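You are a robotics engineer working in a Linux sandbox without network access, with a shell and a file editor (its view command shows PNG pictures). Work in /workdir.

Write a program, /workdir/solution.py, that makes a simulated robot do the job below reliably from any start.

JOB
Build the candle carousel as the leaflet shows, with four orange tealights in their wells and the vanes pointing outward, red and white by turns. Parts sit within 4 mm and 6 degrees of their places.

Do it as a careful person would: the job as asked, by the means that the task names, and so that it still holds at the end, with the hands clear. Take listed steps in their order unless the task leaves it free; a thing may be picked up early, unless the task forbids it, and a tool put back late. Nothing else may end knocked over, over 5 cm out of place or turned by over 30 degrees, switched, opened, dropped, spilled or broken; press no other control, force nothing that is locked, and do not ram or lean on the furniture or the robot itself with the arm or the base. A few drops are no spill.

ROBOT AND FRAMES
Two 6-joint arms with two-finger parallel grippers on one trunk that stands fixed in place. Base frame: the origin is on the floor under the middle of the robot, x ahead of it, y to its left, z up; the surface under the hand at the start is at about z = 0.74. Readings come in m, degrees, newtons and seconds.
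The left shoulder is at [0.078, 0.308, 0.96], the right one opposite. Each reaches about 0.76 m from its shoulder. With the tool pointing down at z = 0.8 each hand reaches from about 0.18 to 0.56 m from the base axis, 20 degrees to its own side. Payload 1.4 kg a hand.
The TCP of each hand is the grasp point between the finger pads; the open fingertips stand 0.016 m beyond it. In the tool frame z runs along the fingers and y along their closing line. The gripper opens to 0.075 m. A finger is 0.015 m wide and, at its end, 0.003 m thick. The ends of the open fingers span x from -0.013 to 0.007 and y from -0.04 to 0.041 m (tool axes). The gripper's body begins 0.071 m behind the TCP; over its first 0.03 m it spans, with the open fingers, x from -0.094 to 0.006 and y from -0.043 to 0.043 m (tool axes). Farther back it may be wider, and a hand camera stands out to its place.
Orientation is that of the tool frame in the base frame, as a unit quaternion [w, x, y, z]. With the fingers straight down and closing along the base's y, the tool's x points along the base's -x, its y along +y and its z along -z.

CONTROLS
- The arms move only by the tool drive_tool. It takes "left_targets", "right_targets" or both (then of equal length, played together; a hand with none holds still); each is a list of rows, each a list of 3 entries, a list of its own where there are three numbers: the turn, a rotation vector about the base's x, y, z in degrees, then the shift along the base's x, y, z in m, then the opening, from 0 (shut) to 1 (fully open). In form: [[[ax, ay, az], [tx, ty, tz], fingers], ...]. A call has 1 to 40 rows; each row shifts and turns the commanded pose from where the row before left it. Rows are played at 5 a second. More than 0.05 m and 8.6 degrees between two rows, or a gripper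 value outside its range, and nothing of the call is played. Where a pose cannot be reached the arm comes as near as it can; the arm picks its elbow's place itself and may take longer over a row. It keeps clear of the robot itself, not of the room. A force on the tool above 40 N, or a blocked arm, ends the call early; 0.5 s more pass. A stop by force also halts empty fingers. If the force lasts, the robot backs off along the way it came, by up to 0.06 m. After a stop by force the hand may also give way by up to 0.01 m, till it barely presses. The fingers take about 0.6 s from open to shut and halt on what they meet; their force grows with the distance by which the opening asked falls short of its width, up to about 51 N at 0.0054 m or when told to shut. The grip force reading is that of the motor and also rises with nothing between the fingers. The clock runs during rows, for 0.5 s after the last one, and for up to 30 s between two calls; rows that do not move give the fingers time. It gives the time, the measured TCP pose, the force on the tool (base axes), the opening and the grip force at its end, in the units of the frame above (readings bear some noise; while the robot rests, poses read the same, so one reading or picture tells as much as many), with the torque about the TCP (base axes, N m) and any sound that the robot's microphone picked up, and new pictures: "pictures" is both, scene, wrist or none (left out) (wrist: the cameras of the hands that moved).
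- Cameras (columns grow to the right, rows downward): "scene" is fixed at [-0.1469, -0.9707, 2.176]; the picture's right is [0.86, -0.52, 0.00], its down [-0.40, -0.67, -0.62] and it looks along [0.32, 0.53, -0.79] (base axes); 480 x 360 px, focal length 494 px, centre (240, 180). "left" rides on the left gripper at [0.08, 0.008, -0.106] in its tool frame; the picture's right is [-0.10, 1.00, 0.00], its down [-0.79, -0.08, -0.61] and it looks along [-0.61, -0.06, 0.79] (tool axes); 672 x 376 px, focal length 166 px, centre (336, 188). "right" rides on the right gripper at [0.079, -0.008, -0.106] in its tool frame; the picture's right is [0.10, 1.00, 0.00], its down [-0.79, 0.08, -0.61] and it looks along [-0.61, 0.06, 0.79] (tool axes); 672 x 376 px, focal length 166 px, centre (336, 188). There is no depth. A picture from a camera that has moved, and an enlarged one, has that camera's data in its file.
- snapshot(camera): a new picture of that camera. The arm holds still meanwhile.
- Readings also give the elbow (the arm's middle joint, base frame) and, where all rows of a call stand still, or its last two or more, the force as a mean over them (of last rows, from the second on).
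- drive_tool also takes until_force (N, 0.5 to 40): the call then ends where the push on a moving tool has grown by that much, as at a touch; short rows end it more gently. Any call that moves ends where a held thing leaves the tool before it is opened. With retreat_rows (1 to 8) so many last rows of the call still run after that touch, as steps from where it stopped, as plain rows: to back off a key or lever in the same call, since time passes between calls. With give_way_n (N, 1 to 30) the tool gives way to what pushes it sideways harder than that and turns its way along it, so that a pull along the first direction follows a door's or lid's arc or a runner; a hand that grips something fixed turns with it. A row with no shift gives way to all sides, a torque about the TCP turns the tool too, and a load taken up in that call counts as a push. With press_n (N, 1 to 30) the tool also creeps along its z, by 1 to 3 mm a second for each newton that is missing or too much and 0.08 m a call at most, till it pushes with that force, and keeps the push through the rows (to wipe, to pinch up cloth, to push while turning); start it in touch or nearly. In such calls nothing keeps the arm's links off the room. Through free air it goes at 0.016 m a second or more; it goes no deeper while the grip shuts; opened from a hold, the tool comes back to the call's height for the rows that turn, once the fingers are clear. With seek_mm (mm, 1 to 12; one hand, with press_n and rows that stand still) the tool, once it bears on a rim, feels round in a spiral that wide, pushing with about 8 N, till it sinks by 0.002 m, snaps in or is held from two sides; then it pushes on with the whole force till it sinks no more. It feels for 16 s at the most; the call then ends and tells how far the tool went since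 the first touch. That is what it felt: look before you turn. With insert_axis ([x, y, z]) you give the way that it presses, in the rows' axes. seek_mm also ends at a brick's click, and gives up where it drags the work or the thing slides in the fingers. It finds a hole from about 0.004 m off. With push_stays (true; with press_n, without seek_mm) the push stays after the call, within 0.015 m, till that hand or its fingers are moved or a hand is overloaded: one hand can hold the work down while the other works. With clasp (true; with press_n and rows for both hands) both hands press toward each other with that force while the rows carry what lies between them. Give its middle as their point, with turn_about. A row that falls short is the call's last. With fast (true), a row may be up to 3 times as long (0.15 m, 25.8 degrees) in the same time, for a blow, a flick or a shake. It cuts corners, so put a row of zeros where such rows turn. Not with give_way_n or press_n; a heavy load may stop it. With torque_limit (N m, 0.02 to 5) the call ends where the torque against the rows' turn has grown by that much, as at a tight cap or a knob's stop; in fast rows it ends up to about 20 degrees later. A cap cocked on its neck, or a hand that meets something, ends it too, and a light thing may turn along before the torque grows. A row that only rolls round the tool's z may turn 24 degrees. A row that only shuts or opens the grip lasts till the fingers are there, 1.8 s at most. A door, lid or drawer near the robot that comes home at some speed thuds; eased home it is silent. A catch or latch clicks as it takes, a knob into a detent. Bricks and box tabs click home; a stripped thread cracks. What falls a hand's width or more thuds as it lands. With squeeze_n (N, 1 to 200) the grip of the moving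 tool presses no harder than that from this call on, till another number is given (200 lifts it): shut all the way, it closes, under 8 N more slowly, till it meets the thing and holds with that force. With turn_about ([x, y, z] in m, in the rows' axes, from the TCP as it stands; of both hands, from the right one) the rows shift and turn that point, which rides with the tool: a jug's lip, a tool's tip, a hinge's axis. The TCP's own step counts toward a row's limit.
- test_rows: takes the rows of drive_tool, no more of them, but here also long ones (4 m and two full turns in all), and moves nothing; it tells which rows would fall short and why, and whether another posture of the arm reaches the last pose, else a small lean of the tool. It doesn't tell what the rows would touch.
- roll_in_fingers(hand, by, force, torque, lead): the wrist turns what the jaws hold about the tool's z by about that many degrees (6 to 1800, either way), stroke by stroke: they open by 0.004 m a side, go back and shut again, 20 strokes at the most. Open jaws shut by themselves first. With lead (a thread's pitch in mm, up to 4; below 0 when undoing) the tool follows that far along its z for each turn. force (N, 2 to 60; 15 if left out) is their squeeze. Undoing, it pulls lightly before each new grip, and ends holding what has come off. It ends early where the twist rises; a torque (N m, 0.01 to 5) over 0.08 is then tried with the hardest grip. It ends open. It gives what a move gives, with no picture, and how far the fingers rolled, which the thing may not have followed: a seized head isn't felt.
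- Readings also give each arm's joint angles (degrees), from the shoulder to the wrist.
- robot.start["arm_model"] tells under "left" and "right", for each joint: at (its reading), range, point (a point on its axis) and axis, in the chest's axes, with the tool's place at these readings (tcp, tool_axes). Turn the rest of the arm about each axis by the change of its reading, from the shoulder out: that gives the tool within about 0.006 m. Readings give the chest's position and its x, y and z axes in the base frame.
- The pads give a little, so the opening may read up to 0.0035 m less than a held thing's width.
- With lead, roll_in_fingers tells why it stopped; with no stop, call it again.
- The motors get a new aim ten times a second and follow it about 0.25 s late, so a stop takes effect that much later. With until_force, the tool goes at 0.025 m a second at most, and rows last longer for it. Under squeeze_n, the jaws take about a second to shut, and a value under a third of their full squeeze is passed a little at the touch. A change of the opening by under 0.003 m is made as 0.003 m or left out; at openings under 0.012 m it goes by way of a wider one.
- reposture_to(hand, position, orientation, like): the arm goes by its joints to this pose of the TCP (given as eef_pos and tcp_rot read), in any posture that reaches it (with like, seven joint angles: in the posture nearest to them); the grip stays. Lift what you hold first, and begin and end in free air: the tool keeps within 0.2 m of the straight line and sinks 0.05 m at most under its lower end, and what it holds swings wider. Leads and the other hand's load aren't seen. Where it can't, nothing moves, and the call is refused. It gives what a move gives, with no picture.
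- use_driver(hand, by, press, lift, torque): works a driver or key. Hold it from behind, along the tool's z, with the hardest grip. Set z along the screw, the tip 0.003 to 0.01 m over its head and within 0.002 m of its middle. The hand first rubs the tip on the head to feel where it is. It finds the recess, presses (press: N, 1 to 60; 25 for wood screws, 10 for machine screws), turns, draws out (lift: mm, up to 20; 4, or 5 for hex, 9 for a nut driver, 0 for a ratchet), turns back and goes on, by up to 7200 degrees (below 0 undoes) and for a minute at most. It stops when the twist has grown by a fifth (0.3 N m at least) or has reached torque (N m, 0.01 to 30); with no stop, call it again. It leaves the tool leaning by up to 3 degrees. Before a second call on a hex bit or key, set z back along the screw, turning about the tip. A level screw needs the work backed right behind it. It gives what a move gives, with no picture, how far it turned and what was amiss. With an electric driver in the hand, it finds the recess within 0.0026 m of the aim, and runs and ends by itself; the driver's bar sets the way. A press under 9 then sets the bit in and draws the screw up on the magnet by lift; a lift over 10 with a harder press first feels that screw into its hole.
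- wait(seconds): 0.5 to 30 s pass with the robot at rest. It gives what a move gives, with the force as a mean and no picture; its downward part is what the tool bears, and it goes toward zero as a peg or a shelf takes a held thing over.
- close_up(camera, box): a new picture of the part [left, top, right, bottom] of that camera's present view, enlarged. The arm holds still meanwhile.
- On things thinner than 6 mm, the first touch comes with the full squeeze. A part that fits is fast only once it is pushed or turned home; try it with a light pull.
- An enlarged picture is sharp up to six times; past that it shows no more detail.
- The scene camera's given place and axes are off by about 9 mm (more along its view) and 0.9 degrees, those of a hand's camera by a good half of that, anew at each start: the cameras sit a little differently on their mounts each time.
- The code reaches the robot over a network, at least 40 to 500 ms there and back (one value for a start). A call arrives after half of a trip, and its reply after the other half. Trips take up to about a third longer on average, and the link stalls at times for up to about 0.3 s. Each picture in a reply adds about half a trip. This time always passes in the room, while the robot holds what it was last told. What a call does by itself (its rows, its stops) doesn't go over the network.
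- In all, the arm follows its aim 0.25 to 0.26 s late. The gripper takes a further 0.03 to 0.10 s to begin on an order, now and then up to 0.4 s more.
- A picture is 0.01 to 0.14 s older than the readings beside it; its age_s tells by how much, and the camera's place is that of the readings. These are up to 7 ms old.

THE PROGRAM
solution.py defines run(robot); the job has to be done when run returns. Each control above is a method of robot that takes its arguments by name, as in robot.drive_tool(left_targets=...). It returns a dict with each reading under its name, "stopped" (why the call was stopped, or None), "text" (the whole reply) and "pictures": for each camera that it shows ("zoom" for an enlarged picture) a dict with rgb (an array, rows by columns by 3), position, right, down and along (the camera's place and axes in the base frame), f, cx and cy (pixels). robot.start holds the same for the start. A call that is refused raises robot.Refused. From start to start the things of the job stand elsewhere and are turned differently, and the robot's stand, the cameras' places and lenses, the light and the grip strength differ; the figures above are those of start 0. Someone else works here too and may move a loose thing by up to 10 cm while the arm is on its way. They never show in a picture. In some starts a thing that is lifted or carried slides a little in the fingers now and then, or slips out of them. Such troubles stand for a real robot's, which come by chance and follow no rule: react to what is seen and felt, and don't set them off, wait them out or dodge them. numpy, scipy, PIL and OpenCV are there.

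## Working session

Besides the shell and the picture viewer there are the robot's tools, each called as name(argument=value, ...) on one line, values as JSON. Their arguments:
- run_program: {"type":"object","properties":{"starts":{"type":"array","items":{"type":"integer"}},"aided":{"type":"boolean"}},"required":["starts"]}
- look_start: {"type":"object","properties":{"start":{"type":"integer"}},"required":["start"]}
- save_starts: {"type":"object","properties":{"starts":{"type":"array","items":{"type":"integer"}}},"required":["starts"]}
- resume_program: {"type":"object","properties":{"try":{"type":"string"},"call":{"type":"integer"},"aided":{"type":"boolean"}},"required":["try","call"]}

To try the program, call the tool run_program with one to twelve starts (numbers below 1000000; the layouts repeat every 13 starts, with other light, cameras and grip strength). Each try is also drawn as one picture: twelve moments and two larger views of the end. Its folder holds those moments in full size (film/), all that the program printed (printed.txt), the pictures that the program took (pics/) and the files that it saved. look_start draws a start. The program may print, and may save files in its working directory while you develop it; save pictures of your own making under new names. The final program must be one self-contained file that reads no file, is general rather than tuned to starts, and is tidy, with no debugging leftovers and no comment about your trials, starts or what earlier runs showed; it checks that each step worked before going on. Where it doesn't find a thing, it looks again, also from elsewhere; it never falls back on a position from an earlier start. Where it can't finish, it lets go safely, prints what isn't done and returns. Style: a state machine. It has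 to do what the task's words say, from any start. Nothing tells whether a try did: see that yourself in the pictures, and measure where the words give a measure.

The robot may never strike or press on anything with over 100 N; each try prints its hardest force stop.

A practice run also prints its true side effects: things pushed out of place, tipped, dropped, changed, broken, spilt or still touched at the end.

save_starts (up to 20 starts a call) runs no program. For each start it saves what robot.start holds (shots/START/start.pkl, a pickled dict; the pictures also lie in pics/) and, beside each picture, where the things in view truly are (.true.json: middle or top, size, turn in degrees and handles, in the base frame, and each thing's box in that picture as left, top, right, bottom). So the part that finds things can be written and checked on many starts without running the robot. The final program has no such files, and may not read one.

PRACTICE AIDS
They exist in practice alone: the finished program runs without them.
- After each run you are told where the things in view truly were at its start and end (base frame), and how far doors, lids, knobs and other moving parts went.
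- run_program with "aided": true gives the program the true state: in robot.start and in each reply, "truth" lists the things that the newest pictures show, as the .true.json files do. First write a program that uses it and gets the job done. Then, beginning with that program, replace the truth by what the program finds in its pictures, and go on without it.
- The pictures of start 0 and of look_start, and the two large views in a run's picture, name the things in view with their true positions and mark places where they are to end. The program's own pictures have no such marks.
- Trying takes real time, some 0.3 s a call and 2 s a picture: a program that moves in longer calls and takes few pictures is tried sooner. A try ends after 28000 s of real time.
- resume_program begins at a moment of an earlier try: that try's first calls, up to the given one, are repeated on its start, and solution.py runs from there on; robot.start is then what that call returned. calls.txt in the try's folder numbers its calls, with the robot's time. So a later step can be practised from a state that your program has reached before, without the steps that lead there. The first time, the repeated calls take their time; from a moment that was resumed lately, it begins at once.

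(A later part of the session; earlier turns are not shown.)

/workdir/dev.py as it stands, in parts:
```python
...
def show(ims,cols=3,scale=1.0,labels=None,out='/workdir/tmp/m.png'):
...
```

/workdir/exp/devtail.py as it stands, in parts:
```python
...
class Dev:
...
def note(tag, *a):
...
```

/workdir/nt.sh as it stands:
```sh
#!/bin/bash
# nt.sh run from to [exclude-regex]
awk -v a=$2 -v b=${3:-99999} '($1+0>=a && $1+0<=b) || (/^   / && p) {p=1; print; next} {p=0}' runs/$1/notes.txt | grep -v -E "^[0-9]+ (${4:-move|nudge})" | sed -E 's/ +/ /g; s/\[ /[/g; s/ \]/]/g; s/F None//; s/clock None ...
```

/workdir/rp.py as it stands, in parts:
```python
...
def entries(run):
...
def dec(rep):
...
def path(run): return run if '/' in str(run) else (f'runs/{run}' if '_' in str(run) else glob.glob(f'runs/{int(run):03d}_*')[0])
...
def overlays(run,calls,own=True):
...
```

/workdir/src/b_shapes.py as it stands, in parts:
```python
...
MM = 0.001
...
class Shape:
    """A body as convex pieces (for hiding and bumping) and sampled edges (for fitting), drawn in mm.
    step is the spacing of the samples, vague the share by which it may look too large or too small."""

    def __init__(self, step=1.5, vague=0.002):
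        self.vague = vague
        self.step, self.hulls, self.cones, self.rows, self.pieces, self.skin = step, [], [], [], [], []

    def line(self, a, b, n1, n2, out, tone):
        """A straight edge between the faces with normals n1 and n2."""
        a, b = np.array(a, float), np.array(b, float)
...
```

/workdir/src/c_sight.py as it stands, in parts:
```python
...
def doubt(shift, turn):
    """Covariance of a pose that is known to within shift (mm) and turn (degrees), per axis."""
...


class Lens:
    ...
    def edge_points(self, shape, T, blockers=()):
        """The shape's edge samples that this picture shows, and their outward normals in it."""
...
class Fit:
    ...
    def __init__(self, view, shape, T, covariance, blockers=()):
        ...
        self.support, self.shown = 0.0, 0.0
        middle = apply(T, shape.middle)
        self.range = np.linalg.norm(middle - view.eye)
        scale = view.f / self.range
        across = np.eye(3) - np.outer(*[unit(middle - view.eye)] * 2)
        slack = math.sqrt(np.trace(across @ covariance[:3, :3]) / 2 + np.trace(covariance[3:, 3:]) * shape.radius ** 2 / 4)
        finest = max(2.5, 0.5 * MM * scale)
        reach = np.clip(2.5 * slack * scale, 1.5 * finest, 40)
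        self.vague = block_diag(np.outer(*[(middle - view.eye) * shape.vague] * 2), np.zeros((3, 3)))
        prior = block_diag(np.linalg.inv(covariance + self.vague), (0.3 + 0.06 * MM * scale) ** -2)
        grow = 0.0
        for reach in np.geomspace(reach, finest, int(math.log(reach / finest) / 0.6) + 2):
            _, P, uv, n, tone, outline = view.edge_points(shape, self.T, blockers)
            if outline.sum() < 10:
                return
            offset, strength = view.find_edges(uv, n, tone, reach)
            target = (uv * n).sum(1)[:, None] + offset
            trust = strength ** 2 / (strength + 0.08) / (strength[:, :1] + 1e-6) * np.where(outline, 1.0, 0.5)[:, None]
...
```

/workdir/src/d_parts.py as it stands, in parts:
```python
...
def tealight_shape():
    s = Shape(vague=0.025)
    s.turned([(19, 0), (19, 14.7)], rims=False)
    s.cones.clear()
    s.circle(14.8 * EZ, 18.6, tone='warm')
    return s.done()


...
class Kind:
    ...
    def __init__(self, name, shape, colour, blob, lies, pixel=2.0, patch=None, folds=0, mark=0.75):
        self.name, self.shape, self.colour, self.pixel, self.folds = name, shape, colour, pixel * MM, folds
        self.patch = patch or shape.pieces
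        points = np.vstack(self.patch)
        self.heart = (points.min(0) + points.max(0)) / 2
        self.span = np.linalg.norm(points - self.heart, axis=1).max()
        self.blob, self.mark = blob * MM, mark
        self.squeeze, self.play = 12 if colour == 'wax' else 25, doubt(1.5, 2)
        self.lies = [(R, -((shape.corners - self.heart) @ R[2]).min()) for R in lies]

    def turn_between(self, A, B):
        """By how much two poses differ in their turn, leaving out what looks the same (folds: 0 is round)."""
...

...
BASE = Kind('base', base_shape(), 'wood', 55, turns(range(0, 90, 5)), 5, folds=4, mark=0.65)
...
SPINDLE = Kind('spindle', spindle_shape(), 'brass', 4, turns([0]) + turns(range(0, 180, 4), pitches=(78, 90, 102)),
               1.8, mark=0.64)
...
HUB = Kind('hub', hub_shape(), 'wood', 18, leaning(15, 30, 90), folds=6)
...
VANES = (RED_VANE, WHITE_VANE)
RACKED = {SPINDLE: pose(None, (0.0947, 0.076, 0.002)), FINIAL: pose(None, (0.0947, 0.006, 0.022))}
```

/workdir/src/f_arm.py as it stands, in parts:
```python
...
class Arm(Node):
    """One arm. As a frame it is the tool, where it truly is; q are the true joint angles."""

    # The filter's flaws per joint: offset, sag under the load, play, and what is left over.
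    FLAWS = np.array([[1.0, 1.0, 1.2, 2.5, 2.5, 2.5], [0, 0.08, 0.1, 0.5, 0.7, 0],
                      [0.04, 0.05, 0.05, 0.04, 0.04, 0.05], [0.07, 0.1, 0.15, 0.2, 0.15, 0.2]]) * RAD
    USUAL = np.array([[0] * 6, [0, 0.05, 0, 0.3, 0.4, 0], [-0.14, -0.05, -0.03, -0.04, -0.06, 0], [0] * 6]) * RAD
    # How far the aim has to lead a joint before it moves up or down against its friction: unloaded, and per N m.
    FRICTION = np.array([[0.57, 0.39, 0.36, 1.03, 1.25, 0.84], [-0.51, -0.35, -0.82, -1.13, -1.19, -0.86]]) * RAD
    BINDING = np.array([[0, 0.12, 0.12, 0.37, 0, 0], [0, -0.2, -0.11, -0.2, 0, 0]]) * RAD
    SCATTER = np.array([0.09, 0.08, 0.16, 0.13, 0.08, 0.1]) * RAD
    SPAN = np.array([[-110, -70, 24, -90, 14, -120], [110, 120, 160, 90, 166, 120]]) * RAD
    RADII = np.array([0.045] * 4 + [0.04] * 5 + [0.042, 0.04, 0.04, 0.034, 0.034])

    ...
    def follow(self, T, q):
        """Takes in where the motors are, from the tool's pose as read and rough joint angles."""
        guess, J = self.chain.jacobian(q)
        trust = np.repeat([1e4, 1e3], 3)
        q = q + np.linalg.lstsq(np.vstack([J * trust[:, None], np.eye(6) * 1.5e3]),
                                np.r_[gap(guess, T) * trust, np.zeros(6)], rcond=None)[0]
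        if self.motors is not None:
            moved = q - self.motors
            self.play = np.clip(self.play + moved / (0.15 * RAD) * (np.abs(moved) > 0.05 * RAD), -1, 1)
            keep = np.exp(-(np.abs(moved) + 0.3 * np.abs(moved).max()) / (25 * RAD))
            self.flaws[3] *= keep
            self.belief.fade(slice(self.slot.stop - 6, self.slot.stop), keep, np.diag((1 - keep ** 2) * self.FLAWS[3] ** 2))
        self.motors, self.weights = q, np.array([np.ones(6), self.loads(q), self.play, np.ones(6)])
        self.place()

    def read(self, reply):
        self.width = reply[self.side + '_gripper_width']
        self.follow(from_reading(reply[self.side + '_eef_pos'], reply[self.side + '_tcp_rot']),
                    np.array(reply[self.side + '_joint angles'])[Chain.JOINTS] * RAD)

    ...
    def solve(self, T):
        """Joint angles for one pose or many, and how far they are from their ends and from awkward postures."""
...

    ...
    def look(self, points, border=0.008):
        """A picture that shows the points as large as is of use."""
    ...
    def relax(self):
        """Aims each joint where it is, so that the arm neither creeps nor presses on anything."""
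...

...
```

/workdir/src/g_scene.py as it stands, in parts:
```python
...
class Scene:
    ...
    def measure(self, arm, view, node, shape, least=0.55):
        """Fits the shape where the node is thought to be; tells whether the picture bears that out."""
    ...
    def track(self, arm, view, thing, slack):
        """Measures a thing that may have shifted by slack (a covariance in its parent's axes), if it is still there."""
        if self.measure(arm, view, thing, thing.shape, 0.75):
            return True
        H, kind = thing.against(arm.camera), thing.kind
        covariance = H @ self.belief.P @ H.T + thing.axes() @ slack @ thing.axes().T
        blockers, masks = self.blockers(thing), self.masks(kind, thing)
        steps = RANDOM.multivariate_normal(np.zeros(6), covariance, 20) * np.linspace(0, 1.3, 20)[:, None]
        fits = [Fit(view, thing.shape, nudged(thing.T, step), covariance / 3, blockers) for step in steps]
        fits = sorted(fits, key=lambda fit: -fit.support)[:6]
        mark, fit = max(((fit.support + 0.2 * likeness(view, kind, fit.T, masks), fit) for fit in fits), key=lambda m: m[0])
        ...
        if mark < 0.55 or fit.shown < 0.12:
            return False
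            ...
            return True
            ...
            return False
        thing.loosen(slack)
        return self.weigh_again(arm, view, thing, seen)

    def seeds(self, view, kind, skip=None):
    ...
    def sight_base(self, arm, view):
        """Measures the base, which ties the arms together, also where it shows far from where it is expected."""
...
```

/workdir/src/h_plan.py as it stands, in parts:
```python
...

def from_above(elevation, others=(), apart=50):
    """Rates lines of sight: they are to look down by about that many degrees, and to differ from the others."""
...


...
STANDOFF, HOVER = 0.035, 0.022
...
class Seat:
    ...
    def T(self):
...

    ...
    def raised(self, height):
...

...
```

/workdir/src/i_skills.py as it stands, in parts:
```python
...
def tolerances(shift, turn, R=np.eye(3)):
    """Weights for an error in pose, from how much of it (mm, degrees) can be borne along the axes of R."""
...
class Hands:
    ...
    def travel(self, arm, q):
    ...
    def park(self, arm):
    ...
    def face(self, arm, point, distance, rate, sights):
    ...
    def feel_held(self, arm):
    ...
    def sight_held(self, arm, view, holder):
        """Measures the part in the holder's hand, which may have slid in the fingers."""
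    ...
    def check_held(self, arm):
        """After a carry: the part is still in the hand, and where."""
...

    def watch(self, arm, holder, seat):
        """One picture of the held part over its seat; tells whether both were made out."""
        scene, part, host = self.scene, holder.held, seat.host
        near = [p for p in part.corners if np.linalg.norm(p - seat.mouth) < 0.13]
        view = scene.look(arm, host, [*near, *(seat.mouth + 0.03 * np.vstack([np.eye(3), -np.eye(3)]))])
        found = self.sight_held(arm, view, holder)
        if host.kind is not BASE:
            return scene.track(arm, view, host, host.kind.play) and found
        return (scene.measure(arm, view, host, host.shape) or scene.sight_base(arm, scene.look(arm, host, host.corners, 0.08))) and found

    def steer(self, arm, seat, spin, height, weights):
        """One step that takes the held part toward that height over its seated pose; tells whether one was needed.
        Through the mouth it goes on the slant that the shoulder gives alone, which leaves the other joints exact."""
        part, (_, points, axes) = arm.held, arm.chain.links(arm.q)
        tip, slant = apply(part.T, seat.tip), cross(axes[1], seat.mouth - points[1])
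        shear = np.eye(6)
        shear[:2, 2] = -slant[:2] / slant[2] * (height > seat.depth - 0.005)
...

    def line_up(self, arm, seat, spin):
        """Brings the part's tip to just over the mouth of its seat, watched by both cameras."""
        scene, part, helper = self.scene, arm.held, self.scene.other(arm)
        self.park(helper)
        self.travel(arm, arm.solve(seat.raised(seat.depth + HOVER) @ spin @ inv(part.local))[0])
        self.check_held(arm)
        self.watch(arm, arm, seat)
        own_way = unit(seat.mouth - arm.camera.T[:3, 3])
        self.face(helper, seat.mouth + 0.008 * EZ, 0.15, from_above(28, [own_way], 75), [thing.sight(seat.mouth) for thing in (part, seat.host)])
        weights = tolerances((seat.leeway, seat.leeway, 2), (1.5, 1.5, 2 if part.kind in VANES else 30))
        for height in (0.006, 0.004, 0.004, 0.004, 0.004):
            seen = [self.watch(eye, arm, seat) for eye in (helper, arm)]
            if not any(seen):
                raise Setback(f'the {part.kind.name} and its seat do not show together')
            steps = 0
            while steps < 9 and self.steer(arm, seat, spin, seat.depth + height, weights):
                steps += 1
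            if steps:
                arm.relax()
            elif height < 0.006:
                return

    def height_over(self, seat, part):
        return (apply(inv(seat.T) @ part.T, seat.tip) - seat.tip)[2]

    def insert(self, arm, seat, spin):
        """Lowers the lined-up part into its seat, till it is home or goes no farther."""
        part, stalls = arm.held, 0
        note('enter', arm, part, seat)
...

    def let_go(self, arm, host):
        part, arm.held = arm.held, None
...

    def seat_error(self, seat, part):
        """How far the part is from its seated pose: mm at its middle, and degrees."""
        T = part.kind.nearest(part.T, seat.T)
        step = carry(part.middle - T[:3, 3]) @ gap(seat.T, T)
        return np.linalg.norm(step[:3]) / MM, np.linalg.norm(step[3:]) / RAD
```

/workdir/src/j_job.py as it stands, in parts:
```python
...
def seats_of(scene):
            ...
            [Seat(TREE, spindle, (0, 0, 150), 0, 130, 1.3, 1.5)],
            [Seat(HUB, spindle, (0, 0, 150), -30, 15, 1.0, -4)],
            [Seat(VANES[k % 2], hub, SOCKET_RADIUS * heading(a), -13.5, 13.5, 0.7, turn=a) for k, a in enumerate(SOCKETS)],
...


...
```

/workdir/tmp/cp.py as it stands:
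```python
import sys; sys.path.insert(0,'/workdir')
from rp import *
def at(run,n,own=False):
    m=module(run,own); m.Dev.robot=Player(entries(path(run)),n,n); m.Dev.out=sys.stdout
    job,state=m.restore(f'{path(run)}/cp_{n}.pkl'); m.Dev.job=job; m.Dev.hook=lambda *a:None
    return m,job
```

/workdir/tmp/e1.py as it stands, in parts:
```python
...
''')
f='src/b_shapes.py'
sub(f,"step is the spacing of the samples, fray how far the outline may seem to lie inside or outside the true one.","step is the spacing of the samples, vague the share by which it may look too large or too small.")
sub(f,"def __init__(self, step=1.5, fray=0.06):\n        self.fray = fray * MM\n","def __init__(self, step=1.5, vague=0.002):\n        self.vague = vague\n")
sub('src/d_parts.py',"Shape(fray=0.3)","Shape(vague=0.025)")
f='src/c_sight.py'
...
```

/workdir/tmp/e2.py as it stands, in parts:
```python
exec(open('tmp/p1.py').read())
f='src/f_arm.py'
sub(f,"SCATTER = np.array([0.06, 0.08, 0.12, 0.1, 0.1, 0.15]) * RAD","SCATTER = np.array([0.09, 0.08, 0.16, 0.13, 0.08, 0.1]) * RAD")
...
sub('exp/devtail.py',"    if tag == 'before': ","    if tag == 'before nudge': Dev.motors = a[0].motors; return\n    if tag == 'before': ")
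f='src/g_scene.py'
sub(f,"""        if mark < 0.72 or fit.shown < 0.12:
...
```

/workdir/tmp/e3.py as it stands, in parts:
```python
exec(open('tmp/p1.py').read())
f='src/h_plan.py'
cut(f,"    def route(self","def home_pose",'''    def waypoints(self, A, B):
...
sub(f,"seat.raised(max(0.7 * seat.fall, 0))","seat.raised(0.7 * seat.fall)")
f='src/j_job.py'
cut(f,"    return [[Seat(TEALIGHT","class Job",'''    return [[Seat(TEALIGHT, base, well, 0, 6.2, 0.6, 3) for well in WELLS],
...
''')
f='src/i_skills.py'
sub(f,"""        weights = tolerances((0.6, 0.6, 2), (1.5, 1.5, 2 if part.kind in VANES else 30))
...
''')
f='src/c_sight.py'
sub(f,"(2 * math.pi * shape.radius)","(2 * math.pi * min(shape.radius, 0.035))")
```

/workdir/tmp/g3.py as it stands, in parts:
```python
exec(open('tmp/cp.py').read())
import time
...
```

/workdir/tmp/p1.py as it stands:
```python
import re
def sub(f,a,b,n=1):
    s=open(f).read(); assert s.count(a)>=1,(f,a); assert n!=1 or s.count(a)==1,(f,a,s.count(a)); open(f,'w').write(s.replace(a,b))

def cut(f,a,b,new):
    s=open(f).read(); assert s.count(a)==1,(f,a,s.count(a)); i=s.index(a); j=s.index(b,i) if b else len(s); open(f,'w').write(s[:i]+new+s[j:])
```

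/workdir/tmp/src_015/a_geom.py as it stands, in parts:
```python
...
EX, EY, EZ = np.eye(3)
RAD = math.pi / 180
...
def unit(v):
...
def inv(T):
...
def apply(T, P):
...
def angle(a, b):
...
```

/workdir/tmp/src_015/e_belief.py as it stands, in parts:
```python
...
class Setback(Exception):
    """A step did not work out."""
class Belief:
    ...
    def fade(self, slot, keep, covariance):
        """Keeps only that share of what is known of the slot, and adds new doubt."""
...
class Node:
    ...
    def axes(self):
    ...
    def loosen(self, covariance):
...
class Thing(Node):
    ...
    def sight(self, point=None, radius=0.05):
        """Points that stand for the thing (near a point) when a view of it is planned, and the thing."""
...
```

View /workdir/runs/018_start2/film.png

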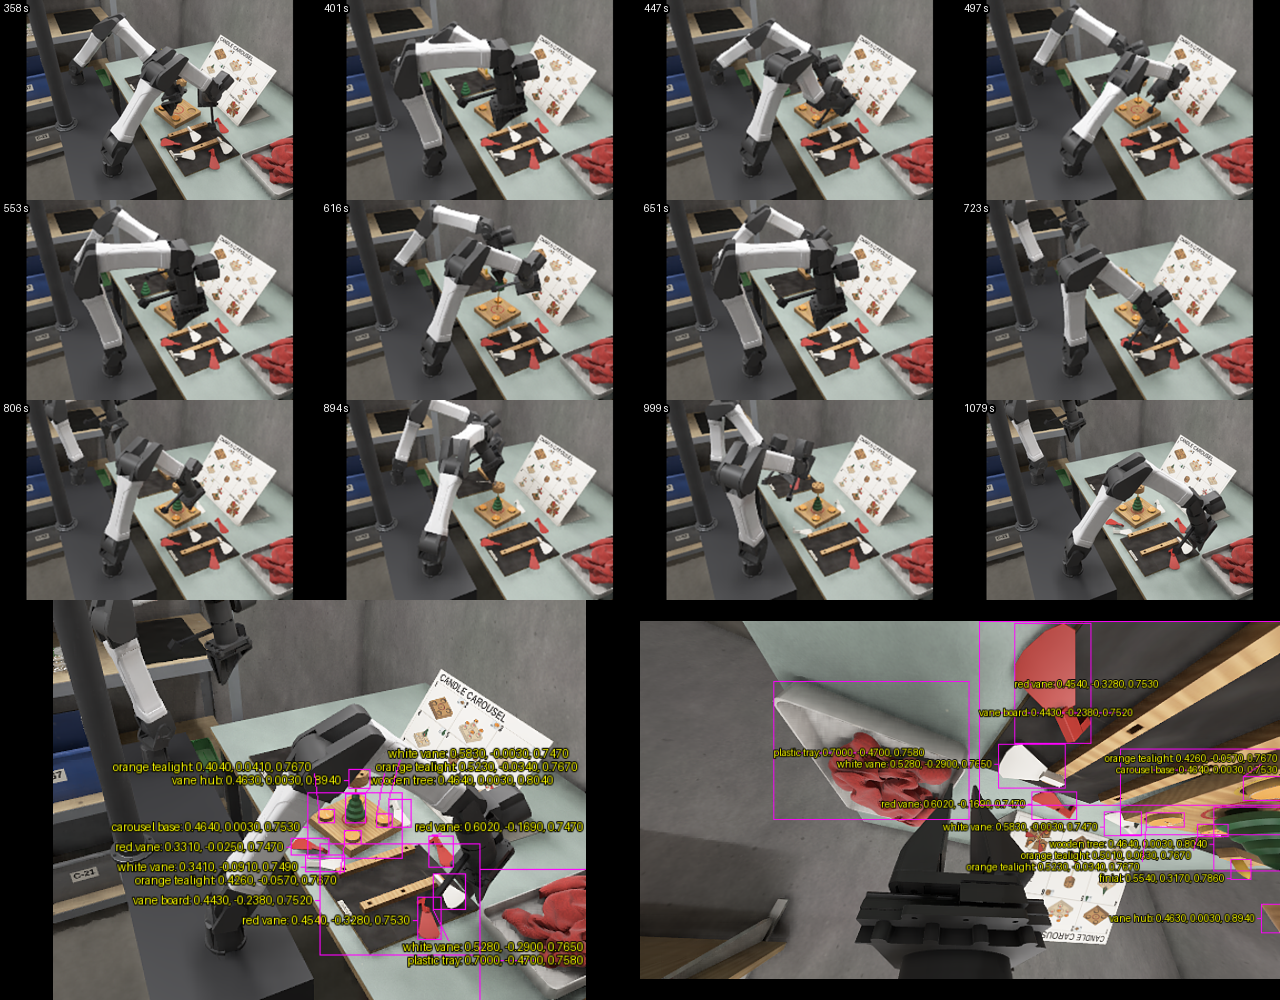

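```bash
cd /workdir; W=170 ./nt.sh 018_start2 478 493 "move|nudge"; ./py rp.py 018_start2 484,485,492,493 over
```

```text
478 steer 4 [-0.13 -0.31 0.55 0.1 -0.79 0.24]
480 measure left white vane ok sup 0.86 shown 1.27 sur 1.9 r 0.17 [-0.64 0.02 -0.22 -0.06 0.06 -0.03]
480 measure left hub NO sup 0.26 shown 1.13 sur -1.0 r 0.18 [-0.09 -0.16 0.18 -0.04 -0.01 0.04]
480 track hub 0.43 0.35 [-0.25 0.67 3.03 0.76 0.61 1.36]
481 measure right white vane ok sup 0.92 shown 0.73 sur 0.8 r 0.16 [0.04 0.03 -0.05 0.08 -0.09 0.08]
481 measure right hub ok sup 1.00 shown 1.13 sur 2.6 r 0.13 [0.24 -0.21 -0.31 -0.03 -0.17 0.12]
481 steer 4 [0.87 -0.69 0.55 0.03 -0.97 0.15]
482 steer 4 [-0.28 0.04 0.46 0.3 -0.59 -0.68]
484 measure left white vane ok sup 0.90 shown 1.26 sur 6.7 r 0.17 [-0.33 -0.13 0.35 0.06 -0.11 -0.19]
484 measure left hub NO sup 0.24 shown 1.15 sur -1.0 r 0.18 [-0.03 -0.09 0.06 -0.02 0.03 0.01]
484 track hub 0.54 0.46 [2.24 -0.96 0.38 -2.73 3.03 5.11]
485 measure right white vane ok sup 0.98 shown 0.73 sur 0.7 r 0.16 [0. -0.01 -0.02 0.09 -0.09 0.05]
485 measure right hub ok sup 1.00 shown 1.11 sur 9.0 r 0.13 [-0.44 0.53 0.14 -0.01 -0.14 0.15]
485 steer 4 [0.31 0.09 0.52 0.47 -0.56 -0.72]
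485 enter right tip [0.1 0.11 3.48] tilt [-0.49 0.56 0.01] sd [0.23 0.25 0.23 0.17 0.17 0.18] q [34.77 47.62 48.43 56.22 85.31 -6.25]  true[513. 46. 925.] d[7.33 -10.77 2
485 steer -3 [0.17 0.14 -6.48 0.47 -0.56 -0.72]
486 steer -4 [-0.08 -0.08 -3.51 0.71 -0.87 -0.73]
487 steer -4 [-0.63 -0.63 -3.56 0.62 -0.78 -0.75]
488 steer -5 [-1.22 -1.01 -3.85 0.55 -0.69 -0.74]
489 steer -6 [-1.67 -1.32 -4.22 0.52 -0.6 -0.77]
490 pushed right tip [1.98 1.22 -1.93] tilt [-0.52 0.59 0.02] sd [0.39 0.34 0.39 0.18 0.18 0.18] q [34.76 48.25 48.54 55.53 85.32 -6.26] F [-0.9, -0.8, 4.7] true[515. 48.
492 measure left white vane ok sup 0.94 shown 1.23 sur 4.4 r 0.17 [0.04 0.1 0.78 0.11 -0.13 -0.11]
492 measure left hub NO sup 0.31 shown 1.10 sur -1.0 r 0.18 [0.05 -0.27 0.37 -0.05 -0.03 0.02]
492 track hub 1.09 1.0 [3.35 -1.83 0.03 -2.61 2.33 -0.7]
493 measure right white vane ok sup 0.94 shown 0.73 sur 1.1 r 0.16 [-0.06 -0.09 0.05 0.01 -0.11 0.09]
493 measure right hub NO sup 0.18 shown 1.24 sur -1.0 r 0.13 [0.16 0.1 0.18 -0.11 -0.03 0.25]
493 track hub 1.08 0.99 [-0.52 4.04 -0.08 0.2 -0.14 0.64]
493 pushed right tip [-0.28 -0.44 1.69] tilt [2.15 -2.13 -0.06] sd [0.22 0.24 0.24 0.24 0.24 0.24] q [34.8 47.97 48.54 55.46 85.3 -6.27]  true[516. 48. 922.] d[6.34 -11. Traceback (most recent call last):
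  File "/workdir/rp.py", line 65, in <module>
    else: out=overlays(run,calls)
              ~~~~~~~~^^^^^^^^^^^
  File "/workdir/rp.py", line 51, in overlays
    if n not in ims: m,job=replay(run,n,max(c for c in calls if c<n+25),hook,own)
                           ~~~~~~^^^^^^^^^^^^^^^^^^^^^^^^^^^^^^^^^^^^^^^^^^^^^^^^
  File "/workdir/rp.py", line 41, in replay
    try: job.run(getattr(job,state))
         ~~~~~~~^^^^^^^^^^^^^^^^^^^^
  File "solution.py", line 1968, in run
    state = state()
  File "solution.py", line 2074, in fit
    self.line_up(self.arm, self.seat, self.spin)
    ~~~~~~~~~~~~^^^^^^^^^^^^^^^^^^^^^^^^^^^^^^^^
  File "solution.py", line 1890, in line_up
    self.check_held(arm)
    ~~~~~~~~~~~~~~~^^^^^
  File "solution.py", line 1840, in check_held
    if not self.sight_held(arm, self.scene.look(arm, part, part.corners, 0.012), arm):
                                ~~~~~~~~~~~~~~~^^^^^^^^^^^^^^^^^^^^^^^^^^^^^^^^
  File "solution.py", line 1192, in look
    return arm.look(points, border + 2 * math.sqrt(np.trace(H[:3] @ self.belief.P @ H[:3].T)))
           ~~~~~~~~^^^^^^^^^^^^^^^^^^^^^^^^^^^^^^^^^^^^^^^^^^^^^^^^^^^^^^^^^^^^^^^^^^^^^^^^^^^
  File "solution.py", line 1046, in look
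    lens = self.lens()
  File "solution.py", line 1035, in lens
    whole = self.robot.start['pictures'][self.side]
            ~~~~~~~~~~~~~~~~~~~~~~~~~~~~^^^^^^^^^^^
KeyError: 'right'
```

```bash
cd /workdir; ./py - <<'EOF'
exec(open('tmp/p1.py').read())
sub('rp.py',"m.Dev.job=job\n","m.Dev.job=job; m.Dev.robot.start=m.Dev.first\n")
sub('tmp/cp.py',"m.Dev.job=job;","m.Dev.job=job; m.Dev.robot.start=m.Dev.first;")
EOF
./py rp.py 018_start2 484,485,492,493 over && echo ok
```

```text
ok
```

View /workdir/tmp/m.png

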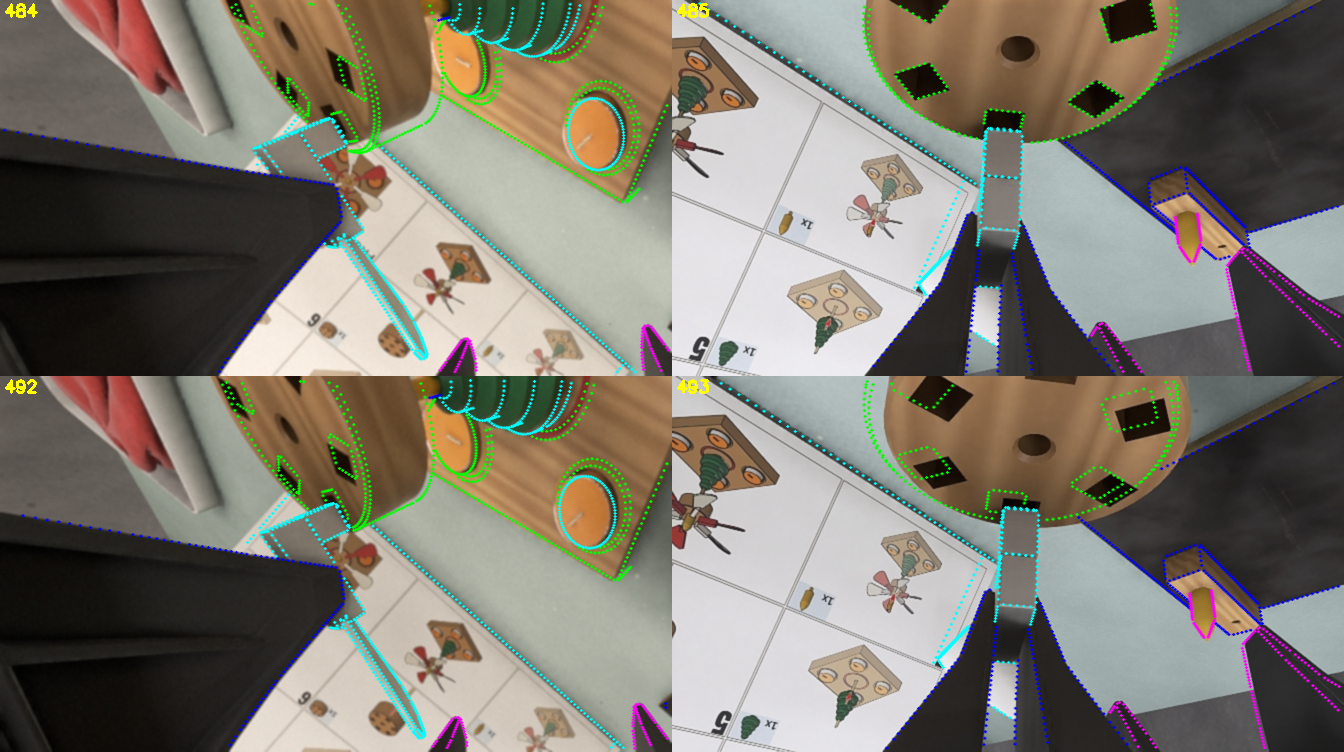

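```bash
cd /workdir; cat > tmp/z1.py <<'EOF'
exec(open('tmp/cp.py').read())
run='018_start2'
L={e[0]:e for e in entries(path(run))}
o=dict(overlays(run,[484,485]))
raw={n:list(dec(L[n][3])['pictures'].values())[0]['rgb'] for n in o}
def crop(im,x,y,w=150,h=150): return cv2.resize(im[y:y+h,x:x+w],None,fx=3,fy=3,interpolation=cv2.INTER_CUBIC)
show([crop(raw[484],240,95),crop(raw[485],255,100),crop(o[484],240,95),crop(o[485],255,100)],4,0.8,['a','b','c','d'])
EOF
./py tmp/z1.py && echo ok
```

```text
ok
```

View /workdir/tmp/m.png

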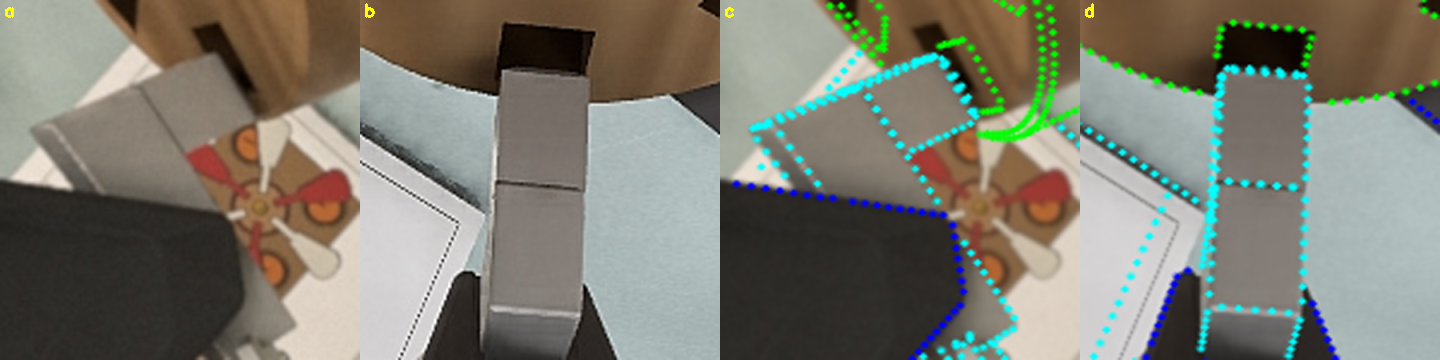

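```bash
cd /workdir; cat > tmp/e4.py <<'EOF'
exec(open('tmp/p1.py').read())
f='src/f_arm.py'
sub(f,"[0.07, 0.1, 0.15, 0.2, 0.15, 0.2]]) * RAD","[0.13, 0.17, 0.25, 0.35, 0.25, 0.3]]) * RAD")
sub(f,"""            keep = np.exp(-(np.abs(moved) + 0.3 * np.abs(moved).max()) / (25 * RAD))
            self.flaws[3] *= keep
            self.belief.fade(slice(self.slot.stop - 6, self.slot.stop), keep, np.diag((1 - keep ** 2) * self.FLAWS[3] ** 2))
""","""            keep = np.exp(-((np.abs(moved) + 0.3 * np.abs(moved).max()) / (25 * RAD)) ** 1.3)
            self.flaws[3] *= keep
            self.unsettle(keep)
""")
sub(f,"    def read(self, reply):","""    def unsettle(self, keep):
        self.belief.fade(slice(self.slot.stop - 6, self.slot.stop), keep, np.diag((1 - keep ** 2) * self.FLAWS[3] ** 2))

    def read(self, reply):""")
f='src/c_sight.py'
sub(f,"""        self.vague = block_diag(np.outer(*[(middle - view.eye) * shape.vague] * 2), np.zeros((3, 3)))
        prior =""","""        shown = view.edge_points(shape, T, blockers)[1]
        size = np.linalg.norm(shown - shown.mean(0), axis=1).mean() if len(shown) > 9 else shape.radius
        self.vague = block_diag(np.outer(*[(middle - view.eye) * (0.001 + shape.vague / size)] * 2), np.zeros((3, 3)))
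        prior =""")
f='src/b_shapes.py'
sub(f,"vague the share by which it may look too large or too small.","vague by how much it may look too large or too small.")
sub(f,"vague=0.002):\n        self.vague = vague\n","vague=0.12):\n        self.vague = vague * MM\n")
f='src/d_parts.py'
sub(f,"Shape(vague=0.025)","Shape(vague=0.45)")
sub(f,"        self.squeeze, self.play = 12 if colour == 'wax' else 25, doubt(1.5, 2)\n","        self.squeeze = 12 if colour == 'wax' else 25\n")
sub(f,"RACKED = ","PLAY = {SPINDLE: doubt(0.5, 2), HUB: doubt((2.5, 2.5, 0.7), (2.5, 2.5, 5))}\nRACKED = ")
f='src/g_scene.py'
sub(f,"covariance = H @ self.belief.P @ H.T + thing.axes() @ slack @ thing.axes().T\n","covariance = H @ self.belief.P @ H.T + thing.axes() @ slack @ thing.axes().T + doubt(1.5, 0.5)\n")
sub(f,"covariance / 3, blockers)","covariance / 2, blockers)")
sub(f,"        thing.loosen(slack)\n        return self.weigh_again","        thing.loosen(slack)\n        arm.unsettle(np.full(6, 0.7))\n        return self.weigh_again")
f='src/i_skills.py'
cut(f,"    def watch(self","    def steer",'''    def watch(self, arm, holder, seat):
        """One picture of the held part at its seat; tells whether both were made out."""
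        scene, part, host = self.scene, holder.held, seat.host
        near = [p for p in part.corners if np.linalg.norm(p - seat.mouth) < 0.13]
        view = scene.look(arm, host, [*near, *(seat.mouth + 0.035 * np.vstack([np.eye(3), -np.eye(3)]))])
        if host.kind is BASE:
            found = scene.measure(arm, view, host, host.shape)
        else:
            found = scene.track(arm, view, host, PLAY[host.kind])
        if self.sight_held(arm, view, holder) and found:
            return True
        if host.kind is BASE and not found:
            scene.sight_base(arm, scene.look(arm, host, host.corners, 0.08))
        return False

''')
cut(f,"    def line_up(self","    def height_over",'''    def line_up(self, arm, seat, spin):
        """Brings the part's tip to just over the mouth of its seat. One camera alone is unsure of depth,
        so the other arm's camera watches from the side."""
        part, helper = arm.held, self.scene.other(arm)
        self.park(helper)
        self.travel(arm, arm.solve(seat.raised(seat.depth + HOVER) @ spin @ inv(part.local))[0])
        self.check_held(arm)
        self.watch(arm, arm, seat)
        weights = tolerances((seat.leeway, seat.leeway, 2), (1.5, 1.5, 2 if part.kind in VANES else 30))
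        ways, seen, height = [unit(seat.mouth - arm.camera.T[:3, 3])], False, 0.006
        for _ in range(10):
            if not seen:
                sights = [thing.sight(seat.mouth) for thing in (part, seat.host)]
                self.face(helper, seat.mouth + 0.008 * EZ, 0.15, from_above(30, ways[:1], 75, ways[1:]), sights)
                ways.append(unit(seat.mouth - helper.camera.T[:3, 3]))
            seen = self.watch(helper, arm, seat)
            self.watch(arm, arm, seat)
            steps = 0
            while seen and steps < 9 and self.steer(arm, seat, spin, seat.depth + height, weights):
                steps += 1
            if steps:
                arm.relax()
            elif seen and height < 0.006:
                return
            height = 0.004 if seen else height
        raise Setback(f'the {part.kind.name} cannot be lined up with its place')

''')
cut(f,"    def insert(self","    def let_go",'''    def lower(self, arm, seat, spin):
        """Lowers the lined-up part into its seat, till it is home or goes no farther."""
        part, stalls = arm.held, 0
        note('enter', arm, part, seat)
        while stalls < 4 and self.height_over(seat, part) > seat.fall + 0.0005:
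            height = self.height_over(seat, part)
            inside = seat.depth - height
            goal = max(min(height - 0.8 * min(inside, 0.025), seat.depth) - 0.003, seat.fall - 0.0015)
            leeway = max(seat.leeway, 1.2 * (inside > 0.002))
            self.steer(arm, seat, spin, goal, tolerances((leeway, leeway, 0.7), (2, 2, 3 if part.kind in VANES else 30)))
            self.feel_held(arm)
            stalls += self.height_over(seat, part) > 0.7 * height + 0.3 * goal
        note('pushed', arm, part, seat)
        arm.relax()

    def insert(self, arm, seat, spin):
        """Lowers the part until the cameras show it home."""
        part = arm.held
        for _ in range(3):
            self.lower(arm, seat, spin)
            if seat.host.kind in PLAY:
                seat.host.loosen(PLAY[seat.host.kind] / 4)
            for eye in (self.scene.other(arm), arm):
                self.watch(eye, arm, seat)
            note('pushed', arm, part, seat)
            height = self.height_over(seat, part)
            if height < min(seat.fall + 0.0018, seat.depth - 0.0015):
                return
            if height > seat.depth - 0.0015:
                break
        raise Setback(f'the {part.kind.name} does not go in')

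''')
cut(f,"    def seat_error",None,'''    def seat_error(self, seat, part):
        """How far the part is from its seated pose: mm at its middle, and degrees."""
        shift = np.linalg.norm(part.middle - apply(seat.T, part.shape.middle))
        turn = part.kind.turn_between(part.T, seat.T) if part.kind in VANES else angle(part.T[:3, 2], seat.T[:3, 2])
        return shift / MM, turn / RAD
''')
f='src/h_plan.py'
cut(f,"def from_above","# ----",'''def from_above(elevation, others=(), apart=50, tried=()):
    """Rates lines of sight: they are to look down by about that many degrees, to differ from the others
    by the angle apart, and a little from those that were tried."""
    def rate(ways, q):
        cost = ((np.arcsin(-ways[:, 2]) / RAD - elevation) / 25) ** 2
        for other, least in [(way, apart) for way in others] + [(way, 30) for way in tried]:
            cost += 4 * (1 - np.minimum(np.arccos(np.abs(ways @ other).clip(0, 1)) / (least * RAD), 1)) ** 2
        return cost
    return rate


''')
sub('src/j_job.py',"-30, 15, 1.0, -4)","-30, 17, 1.0, 0.5)")
EOF
./py tmp/e4.py && ./py build.py resume 018_start2 447 choose; grep -n "state CHOOSE" runs/018_start2/notes.txt
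```

```text
resume 2238 lines
100:398 state CHOOSE tree clock None real 242 cpu 2
188:447 state CHOOSE hub clock None real 316 cpu 6
289:497 state CHOOSE white vane clock None real 398 cpu 13
440:573 state CHOOSE white vane clock None real 503 cpu 20
583:659 state CHOOSE red vane clock None real 648 cpu 29
```

resume_program(try="018_start2", call=447, aided=true)

```text
start 2: the program ran to its end; ended at 1100 s after 239 calls; force stops 0; side effects: none; picture: runs/019_start2/film.png
truly, at the start (base frame, m): carousel base middle [0.464, 0.003, 0.753], turned 104.0 degrees; spindle middle [0.554, 0.387, 0.826], turned -89.0 degrees; wooden tree middle [0.38, 0.208, 0.787], turned -10.0 degrees; vane hub middle [0.606, 0.223, 0.761], turned -103.0 degrees; finial middle [0.554, 0.317, 0.786], turned -89.0 degrees; orange tealight middle [0.341, 0.359, 0.756], turned 18.0 degrees; orange tealight middle [0.335, 0.285, 0.756], turned -49.0 degrees; orange tealight middle [0.478, 0.383, 0.756], turned 145.0 degrees; orange tealight middle [0.426, 0.322, 0.756], turned -86.0 degrees; red vane middle [0.34, -0.179, 0.755], turned 135.0 degrees; white vane middle [0.446, -0.18, 0.765], turned -89.0 degrees; red vane middle [0.454, -0.328, 0.753], turned -114.0 degrees; white vane middle [0.356, -0.27, 0.76], turned -14.0 degrees; red vane middle [0.602, -0.169, 0.747], turned -98.0 degrees; white vane middle [0.528, -0.291, 0.765], turned -89.0 degrees; vane board middle [0.443, -0.238, 0.752], turned -89.0 degrees
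truly, at the end (base frame, m): carousel base middle [0.464, 0.003, 0.753], turned 104.0 degrees; spindle middle [0.464, 0.003, 0.821], turned -137.0 degrees; wooden tree middle [0.464, 0.003, 0.804], turned -36.0 degrees; vane hub middle [0.463, 0.004, 0.894], turned -138.0 degrees; finial middle [0.554, 0.317, 0.786], turned -89.0 degrees; orange tealight middle [0.5, 0.063, 0.767], turned -24.0 degrees; orange tealight middle [0.404, 0.041, 0.767], turned -88.0 degrees; orange tealight middle [0.523, -0.034, 0.767], turned 98.0 degrees; orange tealight middle [0.426, -0.057, 0.767], turned -131.0 degrees; red vane middle [0.417, -0.037, 0.91], turned -138.0 degrees; white vane middle [0.404, 0.023, 0.907], turned 162.0 degrees; red vane middle [0.454, -0.328, 0.753], turned -114.0 degrees; white vane middle [0.508, 0.045, 0.91], turned 42.0 degrees; red vane middle [0.602, -0.169, 0.747], turned -98.0 degrees; white vane middle [0.528, -0.291, 0.765], turned -89.0 degrees; vane board middle [0.443, -0.238, 0.752], turned -89.0 degrees
SETBACK 686 no grip is found for the red vane
```

```bash
cd /workdir; W=180 ./nt.sh 019_start2 447 700 "move|nudge|measure|steer|things|inspect|grasp" | grep -v "^ " | sed 's/ sd \[.*\] q/ q/; s/true.*//' ; ./nt.sh 019_start2 486 500 "move|nudge|measure|track|pushed|enter"
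```

```text
447 state CHOOSE white vane clock 713.3 real 136 cpu 0
447 plan 0 1.15 1
447 state LOCATE white vane clock 713.3 real 136 cpu 1
452 state PICK white vane  real 147 cpu 3
452 plan 0 1.15 1
461 state CARRY white vane  real 161 cpu 3
461 state FIT white vane  real 161 cpu 3
466 track white vane 0.94 0.94 [1.9 3.68 -1.11 -0.38 -0.41 1.4]
514 enter right tip [0.57 0.74 3.31] tilt [1. -0.02 -0.02] q [34.46 46.09 51.08 54.35 84.9 -5.52]  
518 pushed right tip [-0.39 -0.95 -14.72] tilt [-0.06 1.63 0.] q [34.36 48.09 51.16 54.24 84.84 -5.53] F [-3.5, -2.0, 1.4] 
521 pushed right tip [-1.34 -0.67 -12.76] tilt [1.11 0.79 -0.06] q [34.3 47.98 51.14 54.3 84.85 -5.51]  
523 state CHECK white vane clock 818.0 real 236 cpu 5
524 track white vane 0.79 0.79 [-0.5 2.48 1.58 -5.47 -2.31 3.13]
525 track white vane 1.07 0.99 [-0.34 0.63 -1.46 3.21 4.55 -3.3]
525 seated white vane [3.09 2.63] [-0.96 2.51 1. -0.8 2.45 0.51] 
525 state CHOOSE white vane  real 238 cpu 6
525 plan 0 1.79 1
525 state LOCATE white vane  real 238 cpu 6
530 state PICK white vane  real 250 cpu 8
530 plan 0 1.85 1
539 state CARRY white vane  real 264 cpu 8
539 state FIT white vane  real 264 cpu 8
544 track white vane 0.87 0.85 [3.38 2.58 -0.78 0.27 -0.42 0.61]
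557 track white vane 0.92 0.89 [-0.95 1.75 0.08 0.61 0.08 -0.62]
558 track hub 1.0 0.99 [2.31 -1.53 -1.84 -0.01 0.01 -0.13]
558 enter right tip [0.44 0.77 5.36] tilt [-0.13 1.81 -0.03] q [42.95 48.06 44.62 76.56 114.03 58.74]  
561 pushed right tip [-0.15 -0.89 -13.6] tilt [-1.55 2.95 -0.01] q [43.04 50.32 44.8 76.45 114.57 59.9] F [-9.1, -9.0, -2.0] 
564 pushed right tip [-1.69 0.1 -12.64] tilt [-1.14 3.28 -0.05] q [43.09 50.3 44.61 76.54 114.59 60.12]  
566 state CHECK white vane clock 893.0 real 302 cpu 10
567 track white vane 0.64 0.6 [-0.23 -0.53 -1.65 7.07 -7.93 -4.79]
568 track white vane 1.14 0.99 [-4.22 0.62 2.85 -8.24 0.73 3.01]
568 seated white vane [4.64 5.01] [-3.93 2.01 2.55 -2.49 -4.33 -0.29] 
568 state CHOOSE white vane  real 305 cpu 11
568 state LOCATE red vane  real 305 cpu 11
573 state PICK red vane  real 316 cpu 14
573 plan 2 3.6 3
584 state CARRY red vane  real 333 cpu 14
599 state CARRY red vane  real 373 cpu 15
615 state CARRY red vane  real 408 cpu 16
615 state FIT red vane  real 408 cpu 16
620 track red vane 1.01 0.93 [-1.47 5.22 2.01 0.58 0.01 1.63]
633 track hub 1.06 1.0 [-0.34 3.66 -1.26 -0.19 -1.34 -0.11]
656 track hub 1.01 0.94 [0.85 -1.48 -1.93 -0.39 -2.11 -0.55]
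662 track hub 1.0 0.94 [0.32 -0.8 -1.15 0.05 -1.78 -0.19]
663 enter right tip [0.13 0.39 3.71] tilt [0.89 1.51 -0.05] q [34.77 47.85 44.81 74.77 88.48 -5.12]  
670 pushed right tip [0.62 0.69 -13.38] tilt [0.03 2.49 -0.08] q [34.83 49.39 45.87 73.45 88.61 -5.17] F [-11.2, -7.6, 0.2] 
673 pushed right tip [-0.89 -0.57 -11.52] tilt [-0.75 3.05 -0.06] q [34.86 49.29 45.72 73.61 88.6 -5.09]  
673 enter right tip [-0.89 -0.57 -11.52] tilt [-0.75 3.05 -0.06] q [34.86 49.29 45.72 73.61 88.6 -5.09]  
674 pushed right tip [-0.2 0.03 -13.04] tilt [-0.72 3.01 -0.06] q [34.87 49.46 45.77 73.34 88.58 -5.13] F [-8.7, -5.7, -0.4] 
677 pushed right tip [-0.95 -0.7 -12.58] tilt [-0.3 3.06 -0.07] q [34.84 49.38 45.78 73.32 88.55 -5.14]  
679 state CHECK red vane clock 1084.0 real 493 cpu 19
680 track red vane 0.83 0.75 [-5.31 -1.5 0.06 0.33 -4.84 -2.24]
681 track red vane 1.16 0.99 [2.65 -0.3 1.8 2.3 -2.46 2.44]
681 seated red vane [4.52 4.64] [-3.59 -2.48 2.46 2.09 -4.13 -0.3] 
681 state CHOOSE red vane  real 495 cpu 20
681 state LOCATE red vane  real 495 cpu 20
686 state PICK red vane  real 507 cpu 22
686 setback no grip is found for the red vane
686 state RECOVER red vane  real 507 cpu 22
486 steer 4 [2.16 1.78 5.29 0.33 -0.85 0.09]
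487 steer 4 [-3.05 -2.11 -5.38 -0.7 0.77 0.1]
491 steer 4 [1.77 2.74 4.47 0.21 -0.69 0.16]
492 steer 4 [0.93 1.4 2.42 -0.16 -0.46 0.08]
493 steer 4 [-1.35 0.54 -1.84 -0.66 0.05 0.59]
494 steer 4 [2.04 2.26 4.46 -0.13 -0.94 0.63]
495 steer 4 [0.99 0.48 1.48 -0.6 -0.59 0.51]
496 steer 4 [-0.22 0.98 0.31 -0.65 -0.38 0.62]
497 steer 4 [-0.07 1.14 0.96 -0.66 -0.51 0.64]
498 steer 4 [0.64 1.03 1.31 -0.59 -0.54 -0.15]
499 steer 4 [-0.19 0.7 0.15 -0.73 -0.34 -0.09]
```

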